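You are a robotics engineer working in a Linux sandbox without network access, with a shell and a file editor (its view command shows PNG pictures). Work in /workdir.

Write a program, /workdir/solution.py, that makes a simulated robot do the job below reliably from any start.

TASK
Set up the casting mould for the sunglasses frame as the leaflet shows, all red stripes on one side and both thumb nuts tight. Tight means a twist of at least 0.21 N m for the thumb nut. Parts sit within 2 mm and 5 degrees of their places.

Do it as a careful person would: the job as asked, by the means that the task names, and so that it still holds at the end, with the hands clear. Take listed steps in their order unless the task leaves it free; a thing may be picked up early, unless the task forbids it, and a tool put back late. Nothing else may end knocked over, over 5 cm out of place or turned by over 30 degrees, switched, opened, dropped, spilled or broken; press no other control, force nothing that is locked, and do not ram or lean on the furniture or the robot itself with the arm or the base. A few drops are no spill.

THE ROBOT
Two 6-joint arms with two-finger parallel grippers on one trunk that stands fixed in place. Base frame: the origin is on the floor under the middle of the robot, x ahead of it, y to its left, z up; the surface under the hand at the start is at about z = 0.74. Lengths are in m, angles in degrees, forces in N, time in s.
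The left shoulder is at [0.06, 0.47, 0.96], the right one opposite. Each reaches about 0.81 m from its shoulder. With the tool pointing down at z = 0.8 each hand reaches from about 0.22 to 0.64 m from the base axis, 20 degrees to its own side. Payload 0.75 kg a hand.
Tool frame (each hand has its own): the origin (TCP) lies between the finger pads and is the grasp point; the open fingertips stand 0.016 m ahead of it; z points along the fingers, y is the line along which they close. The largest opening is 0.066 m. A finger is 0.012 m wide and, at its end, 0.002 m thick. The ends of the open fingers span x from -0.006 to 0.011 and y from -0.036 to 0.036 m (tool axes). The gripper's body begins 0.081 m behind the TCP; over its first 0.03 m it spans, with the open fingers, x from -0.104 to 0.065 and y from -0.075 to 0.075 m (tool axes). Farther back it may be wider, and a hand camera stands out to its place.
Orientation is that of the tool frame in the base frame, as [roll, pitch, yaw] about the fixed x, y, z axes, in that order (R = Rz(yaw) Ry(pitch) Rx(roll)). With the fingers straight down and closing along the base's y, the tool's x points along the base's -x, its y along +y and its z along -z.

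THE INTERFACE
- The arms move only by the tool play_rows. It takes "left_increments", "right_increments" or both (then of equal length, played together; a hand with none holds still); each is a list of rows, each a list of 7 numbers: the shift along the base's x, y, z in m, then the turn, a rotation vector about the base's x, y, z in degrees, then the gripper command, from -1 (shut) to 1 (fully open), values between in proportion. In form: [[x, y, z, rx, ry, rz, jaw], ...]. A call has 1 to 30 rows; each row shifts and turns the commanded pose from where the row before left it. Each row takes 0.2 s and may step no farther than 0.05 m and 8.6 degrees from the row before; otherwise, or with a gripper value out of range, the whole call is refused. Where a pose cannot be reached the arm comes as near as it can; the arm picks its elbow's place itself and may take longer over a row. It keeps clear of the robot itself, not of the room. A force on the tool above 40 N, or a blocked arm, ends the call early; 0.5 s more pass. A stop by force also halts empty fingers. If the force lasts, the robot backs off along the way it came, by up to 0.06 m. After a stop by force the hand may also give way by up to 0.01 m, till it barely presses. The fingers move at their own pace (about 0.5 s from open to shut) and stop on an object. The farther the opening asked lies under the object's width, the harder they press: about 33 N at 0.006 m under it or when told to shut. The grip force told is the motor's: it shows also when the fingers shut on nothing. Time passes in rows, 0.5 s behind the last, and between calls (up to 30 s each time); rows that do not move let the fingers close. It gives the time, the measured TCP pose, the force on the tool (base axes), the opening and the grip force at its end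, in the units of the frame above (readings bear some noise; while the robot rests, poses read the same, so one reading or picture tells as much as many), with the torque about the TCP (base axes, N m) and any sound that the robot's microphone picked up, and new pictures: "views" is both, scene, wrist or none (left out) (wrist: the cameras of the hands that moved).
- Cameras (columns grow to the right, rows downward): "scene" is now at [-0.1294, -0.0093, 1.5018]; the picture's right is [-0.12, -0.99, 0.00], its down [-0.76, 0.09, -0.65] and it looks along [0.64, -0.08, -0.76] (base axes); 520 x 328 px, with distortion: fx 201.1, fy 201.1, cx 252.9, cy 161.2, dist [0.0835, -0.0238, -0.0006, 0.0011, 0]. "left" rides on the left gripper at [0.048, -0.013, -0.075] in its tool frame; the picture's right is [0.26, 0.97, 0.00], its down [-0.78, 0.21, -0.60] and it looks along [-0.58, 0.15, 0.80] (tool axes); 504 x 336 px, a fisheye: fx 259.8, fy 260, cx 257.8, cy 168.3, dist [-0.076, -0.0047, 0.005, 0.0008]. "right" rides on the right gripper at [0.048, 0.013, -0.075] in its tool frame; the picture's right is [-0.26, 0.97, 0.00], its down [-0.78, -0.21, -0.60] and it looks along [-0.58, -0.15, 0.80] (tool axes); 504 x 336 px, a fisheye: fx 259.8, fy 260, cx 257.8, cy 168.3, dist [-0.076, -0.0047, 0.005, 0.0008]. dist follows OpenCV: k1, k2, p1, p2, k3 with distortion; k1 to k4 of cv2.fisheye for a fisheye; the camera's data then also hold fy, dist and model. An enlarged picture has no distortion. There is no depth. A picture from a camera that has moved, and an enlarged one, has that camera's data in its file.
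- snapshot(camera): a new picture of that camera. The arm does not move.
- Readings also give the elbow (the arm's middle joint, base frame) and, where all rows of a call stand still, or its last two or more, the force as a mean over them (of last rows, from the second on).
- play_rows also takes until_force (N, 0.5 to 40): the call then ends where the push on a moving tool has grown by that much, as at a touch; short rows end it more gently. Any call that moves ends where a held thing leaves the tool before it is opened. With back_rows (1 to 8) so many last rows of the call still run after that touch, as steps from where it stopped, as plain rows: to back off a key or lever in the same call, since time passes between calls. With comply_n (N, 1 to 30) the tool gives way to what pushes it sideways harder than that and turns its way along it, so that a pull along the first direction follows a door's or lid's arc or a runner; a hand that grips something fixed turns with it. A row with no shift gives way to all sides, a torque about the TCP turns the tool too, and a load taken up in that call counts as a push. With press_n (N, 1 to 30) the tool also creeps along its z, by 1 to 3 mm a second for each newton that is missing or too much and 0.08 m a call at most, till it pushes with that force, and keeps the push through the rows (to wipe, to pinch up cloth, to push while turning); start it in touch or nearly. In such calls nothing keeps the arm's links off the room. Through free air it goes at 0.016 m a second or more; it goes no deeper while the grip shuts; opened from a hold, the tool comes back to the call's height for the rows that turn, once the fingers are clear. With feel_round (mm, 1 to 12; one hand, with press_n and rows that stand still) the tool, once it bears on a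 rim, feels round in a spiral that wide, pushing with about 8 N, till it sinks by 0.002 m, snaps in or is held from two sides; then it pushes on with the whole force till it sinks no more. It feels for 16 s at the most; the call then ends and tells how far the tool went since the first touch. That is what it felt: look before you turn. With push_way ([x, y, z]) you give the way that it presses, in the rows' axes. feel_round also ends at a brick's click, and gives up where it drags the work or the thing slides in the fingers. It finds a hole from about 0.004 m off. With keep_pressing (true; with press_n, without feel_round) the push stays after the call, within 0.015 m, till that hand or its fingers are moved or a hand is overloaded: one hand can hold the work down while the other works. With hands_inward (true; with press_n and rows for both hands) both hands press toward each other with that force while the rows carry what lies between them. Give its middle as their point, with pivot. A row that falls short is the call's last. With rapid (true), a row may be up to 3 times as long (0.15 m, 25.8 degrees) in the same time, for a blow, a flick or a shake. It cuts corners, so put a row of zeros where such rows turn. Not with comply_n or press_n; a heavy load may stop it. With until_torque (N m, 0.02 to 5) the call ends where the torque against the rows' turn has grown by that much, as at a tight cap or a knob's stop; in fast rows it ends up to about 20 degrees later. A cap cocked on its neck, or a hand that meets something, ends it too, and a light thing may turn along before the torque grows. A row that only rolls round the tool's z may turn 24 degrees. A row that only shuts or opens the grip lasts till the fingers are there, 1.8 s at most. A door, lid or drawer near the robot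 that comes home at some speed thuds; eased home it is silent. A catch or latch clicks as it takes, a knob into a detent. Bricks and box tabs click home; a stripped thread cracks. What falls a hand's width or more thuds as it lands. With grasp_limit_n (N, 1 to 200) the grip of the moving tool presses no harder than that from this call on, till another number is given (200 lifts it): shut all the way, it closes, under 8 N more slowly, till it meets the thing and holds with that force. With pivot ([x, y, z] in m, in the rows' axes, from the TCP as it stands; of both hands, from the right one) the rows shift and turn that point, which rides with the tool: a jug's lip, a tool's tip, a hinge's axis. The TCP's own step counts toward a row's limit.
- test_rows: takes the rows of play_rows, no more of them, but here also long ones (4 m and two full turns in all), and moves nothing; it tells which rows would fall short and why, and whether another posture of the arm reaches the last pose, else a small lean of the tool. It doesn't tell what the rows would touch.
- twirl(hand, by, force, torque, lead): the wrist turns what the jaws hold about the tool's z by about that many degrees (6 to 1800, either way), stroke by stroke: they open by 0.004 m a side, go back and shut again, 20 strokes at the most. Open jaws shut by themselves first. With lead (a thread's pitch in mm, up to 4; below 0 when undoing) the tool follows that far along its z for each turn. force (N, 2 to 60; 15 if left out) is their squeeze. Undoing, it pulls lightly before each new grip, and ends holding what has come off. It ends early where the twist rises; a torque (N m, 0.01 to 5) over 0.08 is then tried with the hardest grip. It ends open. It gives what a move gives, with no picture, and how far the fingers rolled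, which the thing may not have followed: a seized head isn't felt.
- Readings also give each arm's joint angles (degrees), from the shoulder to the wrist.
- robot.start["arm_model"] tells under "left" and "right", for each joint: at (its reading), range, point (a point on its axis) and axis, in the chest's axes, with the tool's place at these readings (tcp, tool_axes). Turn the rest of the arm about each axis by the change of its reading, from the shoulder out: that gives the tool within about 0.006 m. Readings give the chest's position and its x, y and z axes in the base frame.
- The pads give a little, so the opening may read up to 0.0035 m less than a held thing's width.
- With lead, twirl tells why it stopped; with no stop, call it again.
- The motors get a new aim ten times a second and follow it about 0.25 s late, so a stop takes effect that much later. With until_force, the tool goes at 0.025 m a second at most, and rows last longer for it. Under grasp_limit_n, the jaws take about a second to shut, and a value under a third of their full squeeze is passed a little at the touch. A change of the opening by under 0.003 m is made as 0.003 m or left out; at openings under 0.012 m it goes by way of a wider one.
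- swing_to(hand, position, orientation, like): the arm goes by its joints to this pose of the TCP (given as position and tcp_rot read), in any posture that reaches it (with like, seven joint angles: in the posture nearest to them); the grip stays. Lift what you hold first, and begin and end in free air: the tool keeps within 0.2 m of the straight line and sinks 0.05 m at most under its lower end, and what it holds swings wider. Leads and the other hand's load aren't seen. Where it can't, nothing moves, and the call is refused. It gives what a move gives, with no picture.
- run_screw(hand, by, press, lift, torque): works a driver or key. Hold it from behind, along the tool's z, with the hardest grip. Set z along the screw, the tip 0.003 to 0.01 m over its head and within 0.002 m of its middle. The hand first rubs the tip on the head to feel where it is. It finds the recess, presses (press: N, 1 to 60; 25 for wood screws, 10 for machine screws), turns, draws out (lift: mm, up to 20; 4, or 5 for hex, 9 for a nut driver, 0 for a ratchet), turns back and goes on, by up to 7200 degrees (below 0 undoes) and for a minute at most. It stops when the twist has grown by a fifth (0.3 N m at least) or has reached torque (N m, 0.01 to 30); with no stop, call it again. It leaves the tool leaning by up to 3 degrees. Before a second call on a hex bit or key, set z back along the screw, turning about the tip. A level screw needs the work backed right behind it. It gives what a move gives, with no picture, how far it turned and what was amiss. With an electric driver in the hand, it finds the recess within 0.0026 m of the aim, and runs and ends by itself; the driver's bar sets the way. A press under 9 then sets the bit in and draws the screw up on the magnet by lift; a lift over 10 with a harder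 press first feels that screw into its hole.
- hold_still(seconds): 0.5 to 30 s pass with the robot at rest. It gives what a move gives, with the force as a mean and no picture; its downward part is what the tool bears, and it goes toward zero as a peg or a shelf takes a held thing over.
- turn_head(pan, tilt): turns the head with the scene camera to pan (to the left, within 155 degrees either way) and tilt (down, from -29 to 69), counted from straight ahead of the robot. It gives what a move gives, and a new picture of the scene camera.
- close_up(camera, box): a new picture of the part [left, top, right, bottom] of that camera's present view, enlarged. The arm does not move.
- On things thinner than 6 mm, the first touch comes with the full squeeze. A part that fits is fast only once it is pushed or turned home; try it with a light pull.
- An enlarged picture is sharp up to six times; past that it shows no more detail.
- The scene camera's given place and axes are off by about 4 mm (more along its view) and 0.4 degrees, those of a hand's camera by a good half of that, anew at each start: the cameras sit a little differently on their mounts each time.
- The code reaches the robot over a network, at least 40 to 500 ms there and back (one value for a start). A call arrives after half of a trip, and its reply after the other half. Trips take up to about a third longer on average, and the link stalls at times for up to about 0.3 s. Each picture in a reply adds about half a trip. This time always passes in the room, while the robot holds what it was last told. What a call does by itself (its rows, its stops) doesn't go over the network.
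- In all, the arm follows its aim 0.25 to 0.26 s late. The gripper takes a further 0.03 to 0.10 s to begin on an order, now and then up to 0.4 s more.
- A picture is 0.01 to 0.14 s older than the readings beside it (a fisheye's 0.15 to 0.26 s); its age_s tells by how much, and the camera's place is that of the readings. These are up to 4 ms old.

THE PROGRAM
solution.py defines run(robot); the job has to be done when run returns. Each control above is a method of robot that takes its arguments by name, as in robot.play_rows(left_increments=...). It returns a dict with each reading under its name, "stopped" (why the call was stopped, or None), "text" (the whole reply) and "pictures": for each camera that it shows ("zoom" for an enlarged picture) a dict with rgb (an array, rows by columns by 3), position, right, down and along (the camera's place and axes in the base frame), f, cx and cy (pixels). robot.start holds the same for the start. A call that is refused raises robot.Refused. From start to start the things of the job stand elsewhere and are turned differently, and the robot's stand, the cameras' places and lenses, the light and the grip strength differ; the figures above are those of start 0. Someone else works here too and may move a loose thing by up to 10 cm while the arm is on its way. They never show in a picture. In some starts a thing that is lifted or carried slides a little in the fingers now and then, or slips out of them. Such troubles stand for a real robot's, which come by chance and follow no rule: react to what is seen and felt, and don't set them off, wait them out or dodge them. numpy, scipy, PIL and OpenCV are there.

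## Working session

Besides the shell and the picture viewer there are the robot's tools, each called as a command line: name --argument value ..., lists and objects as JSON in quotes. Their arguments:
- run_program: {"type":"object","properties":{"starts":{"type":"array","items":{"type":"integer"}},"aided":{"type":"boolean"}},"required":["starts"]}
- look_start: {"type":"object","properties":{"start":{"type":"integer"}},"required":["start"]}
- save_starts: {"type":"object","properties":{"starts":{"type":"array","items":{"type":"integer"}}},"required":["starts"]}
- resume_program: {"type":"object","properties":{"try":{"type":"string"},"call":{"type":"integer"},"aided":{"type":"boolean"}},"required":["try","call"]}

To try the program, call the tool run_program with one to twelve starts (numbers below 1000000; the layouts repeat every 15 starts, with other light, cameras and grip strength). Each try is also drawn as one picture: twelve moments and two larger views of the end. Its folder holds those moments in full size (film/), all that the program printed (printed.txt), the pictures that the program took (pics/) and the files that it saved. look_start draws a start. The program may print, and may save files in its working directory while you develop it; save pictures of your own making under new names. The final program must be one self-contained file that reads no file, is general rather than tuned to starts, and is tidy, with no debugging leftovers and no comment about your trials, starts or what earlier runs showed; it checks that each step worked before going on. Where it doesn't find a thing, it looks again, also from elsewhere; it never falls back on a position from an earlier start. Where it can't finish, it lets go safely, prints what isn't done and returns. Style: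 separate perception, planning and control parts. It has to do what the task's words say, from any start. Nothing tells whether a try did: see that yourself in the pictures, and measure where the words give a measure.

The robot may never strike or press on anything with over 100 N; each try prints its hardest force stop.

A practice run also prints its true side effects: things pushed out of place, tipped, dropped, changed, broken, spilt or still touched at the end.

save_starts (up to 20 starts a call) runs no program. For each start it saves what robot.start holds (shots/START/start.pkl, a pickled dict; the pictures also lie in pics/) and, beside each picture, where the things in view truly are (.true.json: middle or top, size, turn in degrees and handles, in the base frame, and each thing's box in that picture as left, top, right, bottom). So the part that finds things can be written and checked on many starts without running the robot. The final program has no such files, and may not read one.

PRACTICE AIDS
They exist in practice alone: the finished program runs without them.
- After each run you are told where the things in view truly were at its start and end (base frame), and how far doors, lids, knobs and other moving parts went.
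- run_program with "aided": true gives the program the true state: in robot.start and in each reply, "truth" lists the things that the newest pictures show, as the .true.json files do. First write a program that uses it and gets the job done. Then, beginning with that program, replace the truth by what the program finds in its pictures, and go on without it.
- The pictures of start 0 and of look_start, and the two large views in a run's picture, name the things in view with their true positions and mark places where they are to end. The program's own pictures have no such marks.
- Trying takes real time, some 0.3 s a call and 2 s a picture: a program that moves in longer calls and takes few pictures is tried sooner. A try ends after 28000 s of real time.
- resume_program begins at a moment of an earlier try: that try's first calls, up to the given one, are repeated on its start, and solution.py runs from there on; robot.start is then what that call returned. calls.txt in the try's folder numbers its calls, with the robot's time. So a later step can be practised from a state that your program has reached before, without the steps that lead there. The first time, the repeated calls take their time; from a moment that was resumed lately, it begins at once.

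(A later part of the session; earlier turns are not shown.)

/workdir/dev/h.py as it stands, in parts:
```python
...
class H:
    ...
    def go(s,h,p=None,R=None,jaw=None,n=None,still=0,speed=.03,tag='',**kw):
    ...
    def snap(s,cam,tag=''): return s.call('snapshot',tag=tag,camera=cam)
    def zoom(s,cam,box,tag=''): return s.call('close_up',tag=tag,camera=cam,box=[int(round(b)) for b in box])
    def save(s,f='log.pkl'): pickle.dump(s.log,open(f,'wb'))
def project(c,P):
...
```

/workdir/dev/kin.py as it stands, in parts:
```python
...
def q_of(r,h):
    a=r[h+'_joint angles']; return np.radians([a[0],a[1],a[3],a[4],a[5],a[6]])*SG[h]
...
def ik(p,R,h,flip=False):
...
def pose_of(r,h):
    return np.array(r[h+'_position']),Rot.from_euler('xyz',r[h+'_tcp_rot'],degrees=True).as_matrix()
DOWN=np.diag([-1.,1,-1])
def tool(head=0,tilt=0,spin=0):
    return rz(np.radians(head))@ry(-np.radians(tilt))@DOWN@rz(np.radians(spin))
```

```bash
cd /workdir/dev; python3 - <<'EOF'
import pickle,glob
from kin import *
np.set_printoptions(precision=2,suppress=True,linewidth=200)
L=pickle.load(open(sorted(glob.glob('/workdir/runs/*_start0/log.pkl'))[-1],'rb'))
print(L[5]['r']['text'])
h='right'
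for e in L[2:90]:
    r=e['r'];p,R=pose_of(r,h);pc,Rc=e['cmd'][h]
    print(e['tag'],r['time'],round(e['dt'],2),(pc-[.47,-.12,.87])*1e3,(p-[.47,-.12,.87])*1e3,np.degrees(q_of(r,h)-ik(pc,Rc,h)),r['right_contact_force'])
EOF
```

```text
time: 9.1
left_position: [0.2521, 0.4517, 1.106]
left_tcp_rot: [-178.9, -0.5, -179.9]
left_contact_force: [6.5, -1.9, 3.6]
left_ft_torque: [0.07, -0.16, 0.06]
left_width: 0.066
left_grasp_force: 0.0
left_joint angles: [4.3, -30.4, 0.0, 109.5, 1.2, 101.3, 4.6]
left_elbow: [-0.04, 0.4769, 1.2489]
right_position: [0.4661, -0.1243, 0.8685]
right_tcp_rot: [179.7, 14.9, -140.2]
right_contact_force: [-13.3, -11.5, 1.0]
right_ft_torque: [-0.17, 0.16, -0.06]
right_width: 0.066
right_grasp_force: 0.1
right_joint angles: [40.4, 31.7, 0.0, 82.4, 0.1, 51.1, 0.4]
right_elbow: [0.2191, -0.335, 1.184]
right joints allow a turn about the tool's z of: [170.0, -170.0]
chest position: [-0.0, 0.0001, 0.9601]
chest axes: [[1.0, 0.0, 0.0], [0.0, 1.0, 0.0], [0.0, 0.0, 1.0]]
head pan, tilt: [-6.8, 49.6]
big 6.6 1.36 [0. 0. 0.] [-4.8 -5.9 -1.2] [-0.24 -0.91  1.97  0.28 -0.66 -0.03] [-12.7, -11.9, 1.2]
still 7.4 0.52 [0. 0. 0.] [-4.6 -4.8 -1.3] [-0.24 -0.91  1.87  0.28 -0.76 -0.03] [-11.9, -11.0, 1.7]
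still 8.2 0.35 [0. 0. 0.] [-4.4 -4.6 -1.2] [-0.24 -0.81  1.87  0.28 -0.76 -0.03] [-11.3, -10.6, 2.2]
step0 9.1 0.43 [1. 0. 0.] [-3.9 -4.3 -1.5] [-0.06 -0.85  1.92  0.25 -0.86 -0.14] [-13.3, -11.5, 1.0]
step0 9.9 0.36 [2. 0. 0.] [-2.3 -3.3 -0.4] [ 0.01 -0.89  1.76  0.23 -0.97 -0.15] [-14.4, -11.6, -0.3]
step0 10.7 0.37 [3. 0. 0.] [-1.3 -2.6 -0.6] [-0.01 -0.83  1.81  0.2  -1.08 -0.16] [-15.2, -10.2, -0.5]
step0 11.4 0.36 [4. 0. 0.] [-0.9 -2.4 -0.6] [ 0.07 -0.98  1.96  0.18 -1.19 -0.07] [-14.9, -11.6, 0.0]
step0 12.2 0.35 [5. 0. 0.] [ 0.9 -1.9  0. ] [ 0.04 -0.82  1.62  0.15 -1.   -0.08] [-15.4, -11.7, -0.8]
step0 13.0 0.47 [6. 0. 0.] [ 1.9 -1.3  0. ] [ 0.12 -0.76  1.57  0.23 -0.91 -0.1 ] [-15.1, -12.4, -0.5]
step0 13.8 0.37 [7. 0. 0.] [ 2.5 -1.7 -0.4] [ 0.09 -0.8   1.62  0.2  -1.02 -0.01] [-15.6, -11.1, -0.1]
step0 14.5 0.38 [8. 0. 0.] [ 3.5 -1.3  0.1] [ 0.17 -0.85  1.58  0.18 -0.93 -0.02] [-15.1, -11.8, 0.0]
step0 15.3 0.38 [7. 0. 0.] [ 3.7 -1.3  0.2] [ 0.09 -0.6   1.22  0.2  -0.72 -0.11] [-6.5, -4.6, 1.6]
step0 16.1 0.34 [6. 0. 0.] [ 3.7 -1.3  0.1] [ 0.02 -0.46  0.97  0.23 -0.61 -0.2 ] [-2.3, -1.6, 2.9]
step0 16.8 0.35 [5. 0. 0.] [ 3.7 -1.4 -0.1] [-0.06 -0.32  0.72  0.25 -0.6  -0.28] [2.8, 2.2, 3.0]
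step0 17.6 0.35 [4. 0. 0.] [ 2.4 -2.3 -2.1] [-0.13 -0.18  0.86  0.28 -0.59 -0.37] [6.5, 6.9, 2.6]
step0 18.4 0.47 [3. 0. 0.] [ 1.6 -2.9 -3.6] [-0.21 -0.03  0.91  0.3  -0.68 -0.46] [7.6, 6.4, 2.8]
step0 19.1 0.33 [2. 0. 0.] [ 1.2 -3.  -3.9] [-0.29  0.11  0.76  0.33 -0.57 -0.45] [8.9, 5.6, 2.3]
step0 19.9 0.35 [1. 0. 0.] [-0.2 -3.3 -5.7] [-0.26  0.25  0.82  0.35 -0.56 -0.44] [9.9, 8.0, 3.1]
step0 20.7 0.33 [0. 0. 0.] [-1.2 -3.5 -6.7] [-0.34  0.39  0.77  0.38 -0.56 -0.53] [9.9, 8.3, 1.4]
step0 21.5 0.35 [-1.  0.  0.] [-2.7 -3.9 -8.6] [-0.31  0.53  0.82  0.4  -0.65 -0.52] [12.0, 8.4, 1.5]
step0 22.2 0.38 [-2.  0.  0.] [-3.7 -3.1 -8.7] [-0.29  0.67  0.68  0.43 -0.64 -0.51] [10.8, 8.5, 1.0]
step0 23.0 0.34 [-3.  0.  0.] [ -5.9  -4.2 -11.5] [-0.27  0.7   1.03  0.45 -0.64 -0.5 ] [12.5, 9.9, -0.3]
step0 23.8 0.47 [-4.  0.  0.] [ -7.   -3.9 -12.6] [-0.25  0.84  0.99  0.38 -0.73 -0.49] [12.9, 10.3, -1.1]
step0 24.6 0.35 [-5.  0.  0.] [ -7.2  -3.9 -12.6] [-0.32  0.98  0.75  0.41 -0.63 -0.58] [12.7, 9.1, -1.1]
step0 25.4 0.36 [-6.  0.  0.] [ -8.6  -4.2 -13.5] [-0.3   1.12  0.71  0.43 -0.53 -0.57] [15.1, 11.9, -1.0]
step0 26.1 0.36 [-5.  0.  0.] [ -8.9  -4.4 -14.2] [-0.22  0.98  1.15  0.41 -0.73 -0.48] [8.0, 5.6, -2.7]
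step0 26.9 0.36 [-4.  0.  0.] [ -8.9  -4.3 -14. ] [-0.15  0.84  1.39  0.38 -0.83 -0.39] [2.6, 2.8, -4.5]
step0 27.7 0.36 [-3.  0.  0.] [ -8.8  -4.2 -13.8] [-0.07  0.6   1.63  0.35 -0.94 -0.3 ] [-2.3, -0.8, -5.7]
step0 28.4 0.37 [-2.  0.  0.] [ -8.2  -4.  -13.2] [ 0.01  0.47  1.78  0.33 -1.04 -0.21] [-7.2, -6.0, -4.1]
step0 29.2 0.52 [-1.  0.  0.] [ -8.1  -3.6 -12.4] [ 0.09  0.33  1.92  0.3  -1.15 -0.12] [-7.0, -5.9, -5.4]
step0 30.0 0.37 [0. 0. 0.] [ -6.7  -4.  -11.5] [ 0.06  0.19  1.97  0.28 -1.16 -0.13] [-8.2, -6.7, -4.2]
step1 30.8 0.37 [0. 1. 0.] [-5.2 -2.6 -9. ] [-0.03  0.07  1.68  0.31 -1.05 -0.23] [-8.8, -7.0, -3.1]
step1 31.5 0.37 [0. 2. 0.] [-5.1 -2.5 -8.8] [-0.12 -0.05  1.89  0.33 -1.14 -0.34] [-9.0, -7.9, -3.8]
step1 32.3 0.38 [0. 3. 0.] [-4.3 -1.8 -7.8] [-0.2  -0.17  1.91  0.36 -1.23 -0.44] [-10.5, -8.9, -2.5]
step1 33.0 0.36 [0. 4. 0.] [-4.2 -0.9 -6.8] [-0.19 -0.29  1.92  0.39 -1.23 -0.44] [-9.4, -9.9, -3.0]
step1 33.9 0.39 [0. 5. 0.] [-3.1  0.5 -4.3] [-0.28 -0.42  1.64  0.42 -1.02 -0.54] [-11.3, -10.6, -0.5]
step1 34.6 0.52 [0. 6. 0.] [-3.3  1.3 -4. ] [-0.27 -0.54  1.75  0.45 -1.12 -0.55] [-10.4, -10.7, -1.3]
step1 35.4 0.38 [0. 7. 0.] [-3.2  2.5 -3.2] [-0.26 -0.56  1.87  0.48 -1.11 -0.45] [-11.8, -10.8, -1.1]
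step1 36.2 0.38 [0. 8. 0.] [-3.2  4.1 -1.8] [-0.24 -0.68  1.79  0.41 -1.11 -0.45] [-12.6, -11.8, -1.3]
step1 37.0 0.36 [0. 7. 0.] [-3.2  4.3 -1.7] [-0.16 -0.56  1.47  0.38 -1.01 -0.35] [-4.9, -4.7, -0.1]
step1 37.8 0.36 [0. 6. 0.] [-3.2  4.3 -1.7] [-0.07 -0.44  1.25  0.35 -0.92 -0.15] [-0.2, -0.2, 1.8]
step1 38.5 0.37 [0. 5. 0.] [-3.2  4.2 -1.8] [ 0.02 -0.32  1.04  0.32 -0.82 -0.14] [-0.3, 1.2, 0.9]
step1 39.3 0.37 [0. 4. 0.] [-3.   3.8 -2. ] [ 0.11 -0.19  0.92  0.29 -0.73 -0.14] [4.7, 5.4, 1.5]
step1 40.1 0.5 [0. 3. 0.] [-2.9  3.1 -2.4] [ 0.1  -0.07  0.71  0.26 -0.63 -0.04] [5.5, 5.8, 2.6]
step1 40.8 0.37 [0. 2. 0.] [-3.3  1.  -4.5] [ 0.08  0.05  0.89  0.23 -0.64 -0.14] [7.7, 7.3, 1.9]
step1 41.6 0.37 [0. 1. 0.] [-3.3 -0.1 -5.3] [ 0.07  0.17  0.88  0.21 -0.65 -0.13] [8.9, 7.0, 2.4]
step1 42.4 0.38 [0. 0. 0.] [-3.5 -1.4 -6.5] [ 0.06  0.29  0.87  0.18 -0.66 -0.13] [8.0, 8.0, 1.0]
step1 43.2 0.38 [ 0. -1.  0.] [-3.7 -3.3 -8.3] [ 0.05  0.41  1.06  0.15 -0.76 -0.22] [9.6, 9.0, 1.6]
step1 43.9 0.37 [ 0. -2.  0.] [-3.8 -3.4 -8.4] [ 0.14  0.53  0.85  0.12 -0.67 -0.12] [6.3, 7.4, 0.2]
step1 44.7 0.37 [ 0. -3.  0.] [-4.3 -4.1 -9.4] [ 0.13  0.64  0.84  0.19 -0.68 -0.01] [8.8, 8.8, 0.2]
step1 45.5 0.56 [ 0. -4.  0.] [ -3.7  -5.5 -10.3] [ 0.12  0.66  0.83  0.16 -0.59 -0.11] [9.9, 10.7, 0.4]
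step1 46.2 0.37 [ 0. -5.  0.] [ -3.2  -7.  -10.4] [ 0.01  0.78  0.72  0.23 -0.5  -0.2 ] [10.9, 10.4, 0.5]
step1 47.0 0.35 [ 0. -6.  0.] [ -4.3  -8.5 -12.2] [ 0.    0.9   0.82  0.2  -0.51 -0.1 ] [11.4, 10.9, -0.9]
step1 47.8 0.35 [ 0. -5.  0.] [ -4.2  -8.7 -12.2] [-0.09  0.78  1.12  0.23 -0.6  -0.2 ] [4.1, 4.2, -3.0]
step1 48.5 0.36 [ 0. -4.  0.] [ -4.1  -8.6 -12. ] [-0.18  0.66  1.23  0.26 -0.69 -0.31] [-0.1, -0.6, -3.6]
step1 49.3 0.34 [ 0. -3.  0.] [ -4.1  -8.6 -11.9] [-0.27  0.54  1.44  0.29 -0.78 -0.41] [4.6, 4.0, -1.5]
step1 50.1 0.34 [ 0. -2.  0.] [ -4.5  -7.9 -11.7] [-0.26  0.43  1.65  0.32 -0.87 -0.42] [-5.9, -6.1, -5.3]
step1 50.9 0.49 [ 0. -1.  0.] [ -4.   -7.1 -10.8] [-0.35  0.31  1.66  0.35 -0.96 -0.42] [-6.6, -7.3, -3.4]
step1 51.6 0.35 [0. 0. 0.] [ -4.9  -5.5 -10.2] [-0.24  0.19  1.77  0.38 -1.06 -0.43] [-7.7, -8.8, -4.5]
step2 52.4 0.36 [0. 0. 1.] [-4.6 -4.9 -9.3] [-0.24  0.27  1.74  0.38 -1.   -0.43] [-8.2, -8.3, -4.7]
step2 53.2 0.35 [0. 0. 2.] [-4.9 -4.7 -9.1] [-0.14  0.34  1.71  0.38 -1.05 -0.33] [-7.6, -6.6, -4.7]
step2 53.9 0.33 [0. 0. 3.] [-5.1 -4.8 -8.9] [-0.14  0.32  1.78  0.38 -1.1  -0.33] [-6.1, -6.3, -4.9]
step2 54.7 0.36 [0. 0. 4.] [-4.7 -4.5 -8.2] [-0.14  0.4   1.65  0.38 -1.15 -0.33] [-7.2, -7.4, -4.9]
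step2 55.5 0.35 [0. 0. 5.] [-4.9 -4.7 -7.8] [-0.14  0.47  1.62  0.38 -1.   -0.33] [-6.3, -5.7, -5.3]
step2 56.2 0.53 [0. 0. 6.] [-4.7 -4.7 -7.4] [-0.14  0.55  1.69  0.37 -1.15 -0.33] [-4.2, -4.3, -3.8]
step2 57.0 0.36 [0. 0. 7.] [-5.  -4.9 -7.2] [-0.14  0.63  1.67  0.37 -1.09 -0.32] [-5.6, -4.1, -4.7]
step2 57.8 0.35 [0. 0. 8.] [-5.2 -5.  -7. ] [-0.14  0.7   1.74  0.37 -1.14 -0.32] [-3.2, -1.6, -5.6]
step2 58.5 0.36 [0. 0. 7.] [-5.  -4.8 -6.7] [-0.14  0.63  1.67  0.37 -0.99 -0.32] [-4.5, -3.4, -4.7]
step2 59.3 0.37 [0. 0. 6.] [-4.8 -4.7 -6.5] [-0.14  0.55  1.49  0.37 -0.85 -0.33] [1.6, 1.0, -2.1]
step2 60.1 0.38 [0. 0. 5.] [-4.8 -4.6 -6.3] [-0.14  0.47  1.42  0.38 -0.7  -0.33] [1.7, 1.6, -2.3]
step2 60.8 0.38 [0. 0. 4.] [-4.3 -4.3 -6.1] [-0.14  0.4   1.35  0.38 -0.65 -0.33] [2.2, 0.5, -1.1]
step2 61.6 0.51 [0. 0. 3.] [-3.9 -4.  -5.9] [-0.14  0.32  1.28  0.38 -0.6  -0.33] [3.6, 1.8, 0.6]
step2 62.4 0.34 [0. 0. 2.] [-3.8 -3.5 -5.7] [-0.14  0.24  1.21  0.38 -0.65 -0.33] [5.5, 3.6, 0.6]
step2 63.1 0.35 [0. 0. 1.] [-3.6 -3.4 -5.7] [-0.14  0.07  1.14  0.38 -0.6  -0.33] [2.3, 1.1, -0.1]
step2 63.9 0.34 [0. 0. 0.] [-3.3 -2.9 -5.4] [-0.14 -0.01  1.07  0.38 -0.66 -0.33] [6.4, 4.7, 2.4]
step2 64.7 0.35 [ 0.  0. -1.] [-2.9 -2.6 -5.4] [-0.14 -0.09  1.1   0.38 -0.71 -0.33] [4.9, 4.4, 2.1]
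step2 65.5 0.35 [ 0.  0. -2.] [-2.6 -2.5 -5.6] [-0.14 -0.17  1.03  0.38 -0.66 -0.33] [4.4, 3.2, 3.3]
step2 66.2 0.33 [ 0.  0. -3.] [-2.6 -2.5 -5.8] [-0.14 -0.25  0.96  0.38 -0.51 -0.33] [3.1, 2.7, 2.0]
step2 67.0 0.5 [ 0.  0. -4.] [-2.4 -2.3 -5.8] [-0.14 -0.33  0.9   0.38 -0.47 -0.33] [3.0, 2.1, 2.5]
step2 67.8 0.35 [ 0.  0. -5.] [-2.3 -2.2 -5.9] [-0.14 -0.31  0.93  0.38 -0.42 -0.33] [1.4, 1.4, 3.6]
step2 68.5 0.34 [ 0.  0. -6.] [-1.6 -1.7 -5.9] [-0.14 -0.39  0.87  0.38 -0.48 -0.33] [4.3, 4.3, 3.9]
step2 69.3 0.36 [ 0.  0. -5.] [-1.7 -1.8 -6.1] [-0.14 -0.31  0.93  0.38 -0.72 -0.33] [0.3, 1.5, 1.9]
step2 70.2 0.38 [ 0.  0. -4.] [-1.8 -1.9 -6.3] [-0.14 -0.23  1.    0.38 -0.87 -0.33] [3.7, 3.3, 1.1]
step2 70.9 0.34 [ 0.  0. -3.] [-2.2 -2.2 -6.4] [-0.14 -0.15  1.16  0.38 -1.01 -0.33] [4.0, 2.8, 0.7]
step2 71.7 0.35 [ 0.  0. -2.] [-2.3 -2.4 -6.5] [-0.14 -0.07  1.23  0.38 -1.06 -0.33] [-1.3, -0.8, 0.1]
step2 72.5 0.52 [ 0.  0. -1.] [-2.9 -2.6 -6.7] [-0.14  0.01  1.3   0.38 -1.01 -0.33] [-1.3, -0.6, -0.3]
step2 73.2 0.35 [0. 0. 0.] [-3.1 -2.8 -6.7] [-0.14  0.09  1.37  0.38 -1.06 -0.33] [-0.5, 0.4, -1.8]
big 75.5 1.0 [ -20. -230.    0.] [ -21.9 -229.2   -7.6] [ 0.2   1.1   0.13  0.1  -0.33 -0.4 ] [12.9, 4.0, -5.2]
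```

```bash
cd /workdir; cat >> dev/h.py <<'EOF'
def cam_in_tool(r,h):
    c=r['pictures'][h]; p,R=pose_of(r,h)
    return R.T@(c['position']-p), R.T@np.stack([c['right'],c['down'],c['along']],1)
def zoom_at(s,cam,pic,P,hw,tag=''):
    u,v=project(pic,P)[0]; Hh,W=pic['rgb'].shape[:2]; hh=hw*Hh/W
    u=np.clip(u,hw,W-hw); v=np.clip(v,hh,Hh-hh)
    return s.zoom(cam,[u-hw,v-hh,u+hw,v+hh],tag)
def aim(s,h,P,R,dist,ray=None):
    """TCP position that puts P at dist along a ray (tool axes) from the camera"""
    t,Rc=cam_in_tool(s.robot.start,h)
    d=Rc[:,2] if ray is None else np.array(ray)/np.linalg.norm(ray)
    return np.array(P)-R@(t+d*dist)
EOF
cat > solution.py <<'EOF'
import sys; sys.path.insert(0,'/workdir/dev')
from h import *
def run(robot):
    s=H(robot)
    try: body(s)
    finally: s.save()
def look(s,h,P,R,dist,zooms,tag,ray=None):
    p=aim(s,h,P,R,dist,ray)
    if ik(p,R,h) is None: print('unreach',tag); return
    s.go(h,p,R,still=3,tag=tag)
    pic=s.snap(h,tag)['pictures'][h]
    for Q,hw in zooms: zoom_at(s,h,pic,Q,hw,tag)
def body(s):
    s.go('left',[.30,.35,1.05],DOWN)
    s.go('right',[.40,-.35,1.0],DOWN)
    ray=[-.1,0,1]
    # plates
    for name,c,z in(('cav',(.435,.284),.773),('cov',(.529,.258),.771),('bar',(.606,.237),.767)):
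        ex=np.array([np.cos(np.radians(-105)),np.sin(np.radians(-105)),0]);C=np.array([*c,z])
        look(s,'left',C,tool(-15,0),.2,[(C,170),(C+.06*ex,90),(C-.06*ex,90),(C,90)],name,ray=[0,0,1])
    s.go('left',[.30,.35,1.05],DOWN)
    B=np.array([.529,-.045,.752])
    for k,(hd,tl,d) in enumerate([(0,20,.2),(40,25,.17),(20,35,.16)]):
        look(s,'right',B,tool(hd,tl),d,[(B,170),(B+[0,.1,.03],70),(B+[0,-.1,.03],70),(B+[0,-.035,0],42)],'bol%d'%k,ray=[-.25,0,1])
    parts={'yel':(.407,-.251,.763),'hin':(.367,-.288,.751),'gp':(.366,-.247,.751),'nut':(.45,-.344,.759),'ris':(.45,-.459,.762),'cp':(.543,-.456,.754),'blu':(.607,-.424,.763),'fun':(.587,-.325,.767),'nose':(.569,-.207,.763),'was':(.521,-.233,.761)}
    for k,P in parts.items():
        look(s,'right',P,tool(0,0),.16,[(P,70)],k+'_top',ray=[-.1,0,1])
        look(s,'right',P,tool(0,25),.17,[(P,70)],k+'_side',ray=[-.6,-.1,.8])
    s.go('right',[.40,-.2,1.0],DOWN)
EOF
```

```text
(no output)
```

run_program --starts '[0]'

```text
start 0: the program ran to its end; ended at 73 s after 94 calls; force stops 0; side effects: none; picture: runs/007_start0/film.png
truly, at the start (base frame, m): cavity plate middle [0.435, 0.284, 0.766], turned -105.0 degrees; cover plate middle [0.529, 0.258, 0.765], turned -105.0 degrees; clamp bar middle [0.606, 0.237, 0.763], turned -105.0 degrees; blue lens core middle [0.607, -0.424, 0.763], turned 152.0 degrees; yellow lens core middle [0.407, -0.251, 0.763], turned -90.0 degrees; nose core middle [0.569, -0.207, 0.763], turned 34.0 degrees; hinge insert middle [0.464, -0.223, 0.756], turned -90.0 degrees; guide pin middle [0.464, -0.305, 0.756], turned -90.0 degrees; thick washer middle [0.521, -0.233, 0.761], turned -90.0 degrees; hinge insert middle [0.367, -0.288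, 0.751], turned -149.0 degrees; guide pin middle [0.366, -0.247, 0.751], turned -177.0 degrees; thick washer middle [0.521, -0.289, 0.761], turned -90.0 degrees; vent riser middle [0.45, -0.459, 0.762], turned -7.0 degrees; pouring funnel middle [0.587, -0.325, 0.767], turned -90.0 degrees; thumb nut middle [0.547, -0.384, 0.759], turned 96.0 degrees; thumb nut middle [0.45, -0.344, 0.759], turned -130.0 degrees
truly, at the end (base frame, m): cavity plate middle [0.435, 0.284, 0.766], turned -105.0 degrees; cover plate middle [0.529, 0.258, 0.765], turned -105.0 degrees; clamp bar middle [0.606, 0.237, 0.763], turned -105.0 degrees; blue lens core middle [0.607, -0.424, 0.763], turned 152.0 degrees; yellow lens core middle [0.407, -0.251, 0.763], turned -90.0 degrees; nose core middle [0.569, -0.207, 0.763], turned 34.0 degrees; hinge insert middle [0.464, -0.223, 0.756], turned -90.0 degrees; thick washer middle [0.521, -0.233, 0.761], turned -90.0 degrees; vent riser middle [0.632, -0.25, 0.762], turned -142.0 degrees; hinge insert middle [0.367, -0.288, 0.751], turned -149.0 degrees; core pin middle [0.628, -0.306, 0.754], turned -135.0 degrees; thick washer middle [0.521, -0.289, 0.761], turned -90.0 degrees; vent riser middle [0.45, -0.459, 0.762], turned -7.0 degrees; pouring funnel middle [0.587, -0.325, 0.767], turned -90.0 degrees; thumb nut middle [0.547, -0.384, 0.759], turned 92.0 degrees; thumb nut middle [0.45, -0.344, 0.759], turned -130.0 degrees
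unreach bar
```

```bash
cd /workdir/dev; cat > ld.py <<'EOF'
import pickle,glob,cv2,numpy as np
from PIL import Image
np.set_printoptions(precision=3,suppress=True,linewidth=200)
def load(run,start=None):
    return pickle.load(open(sorted(glob.glob(f'/workdir/runs/{run:03d}_start{"*" if start is None else start}/log.pkl'))[0],'rb'))
def pics(L):
    return [(e.get('tag',''),k,p,e) for e in L for k,p in e['r'].get('pictures',{}).items()]
def mont(ims,out='/workdir/v/a.png',cols=3,scale=1,labels=None):
    w=max(i.shape[1] for i in ims);h=max(i.shape[0] for i in ims);rows=(len(ims)+cols-1)//cols
    M=np.zeros((h*rows,w*cols,3),np.uint8)
    for k,i in enumerate(ims):
        i=np.ascontiguousarray(i).copy()
        if i.ndim==2: i=np.dstack([i]*3)
        if labels: cv2.putText(i,str(labels[k]),(4,14),0,.45,(255,0,255),1)
        M[(k//cols)*h:(k//cols)*h+i.shape[0],(k%cols)*w:(k%cols)*w+i.shape[1]]=i
    if scale!=1: M=cv2.resize(M,None,fx=scale,fy=scale,interpolation=cv2.INTER_AREA if scale<1 else cv2.INTER_CUBIC)
    Image.fromarray(M).save(out)
EOF
cat ../runs/007_start0/printed.txt | head; python3 - <<'EOF'
from ld import *
L=load(7);P=pics(L)[3:]
for t,k,p,e in P[:6]: print(t,k,e['dt'],{a:b for a,b in p.items() if a!='rgb'},p['rgb'].shape,e['r']['text'][-60:])
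mont([p['rgb'] for t,k,p,e in P[:12]],labels=[t for t,*_ in P])
mont([p['rgb'] for t,k,p,e in P[15:30]],'/workdir/v/b.png',5,.7,labels=[t for t,*_ in P[15:]])
Z=[x for x in P[30:] if x[1]=='zoom']
mont([p['rgb'] for t,k,p,e in Z],'/workdir/v/c.png',4,.8,labels=[t for t,*_ in Z])
EOF
```

```text
unreach bar
cav left 0.6758537292480469 {'position': array([0.43 , 0.287, 0.979]), 'right': array([ 0.001,  1.   , -0.019]), 'down': array([0.812, 0.01 , 0.584]), 'along': array([ 0.584, -0.016, -0.812]), 'f': 259.8, 'cx': 257.8, 'cy': 168.3, 'fy': 260.0, 'dist': array([-0.076, -0.005,  0.005,  0.001]), 'model': 'fisheye', 'age_s': 0.238} (336, 504, 3) taken
cav zoom 0.44129252433776855 {'position': array([0.43 , 0.287, 0.979]), 'right': array([ 0.001,  1.   , -0.019]), 'down': array([0.812, 0.01 , 0.584]), 'along': array([ 0.584, -0.016, -0.811]), 'f': 230.5, 'cx': 251.3, 'cy': 343.5, 'age_s': 0.214} (504, 504, 3) 0.89 times; it has an f, cx and cy of its own
cav zoom 0.40863990783691406 {'position': array([0.43 , 0.287, 0.979]), 'right': array([ 0.001,  1.   , -0.019]), 'down': array([0.812, 0.01 , 0.584]), 'along': array([ 0.584, -0.016, -0.811]), 'f': 460.0, 'cx': 466.3, 'cy': 536.2, 'age_s': 0.224} (504, 504, 3) 1.77 times; it has an f, cx and cy of its own
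cav zoom 0.38748621940612793 {'position': array([0.43 , 0.287, 0.979]), 'right': array([ 0.001,  1.   , -0.019]), 'down': array([0.811, 0.01 , 0.584]), 'along': array([ 0.584, -0.016, -0.811]), 'f': 459.3, 'cx': 36.3, 'cy': 536.1, 'age_s': 0.224} (504, 504, 3) 1.77 times; it has an f, cx and cy of its own
cav zoom 0.4131200313568115 {'position': array([0.43 , 0.287, 0.979]), 'right': array([ 0.001,  1.   , -0.019]), 'down': array([0.811, 0.01 , 0.584]), 'along': array([ 0.584, -0.016, -0.811]), 'f': 551.6, 'cx': 251.2, 'cy': 539.3, 'age_s': 0.233} (504, 504, 3) 2.12 times; it has an f, cx and cy of its own
cov left 0.4978525638580322 {'position': array([0.526, 0.259, 0.976]), 'right': array([ 0.001,  1.   , -0.021]), 'down': array([0.81 , 0.012, 0.586]), 'along': array([ 0.586, -0.018, -0.81 ]), 'f': 259.8, 'cx': 257.8, 'cy': 168.3, 'fy': 260.0, 'dist': array([-0.076, -0.005,  0.005,  0.001]), 'model': 'fisheye', 'age_s': 0.241} (336, 504, 3) taken
```

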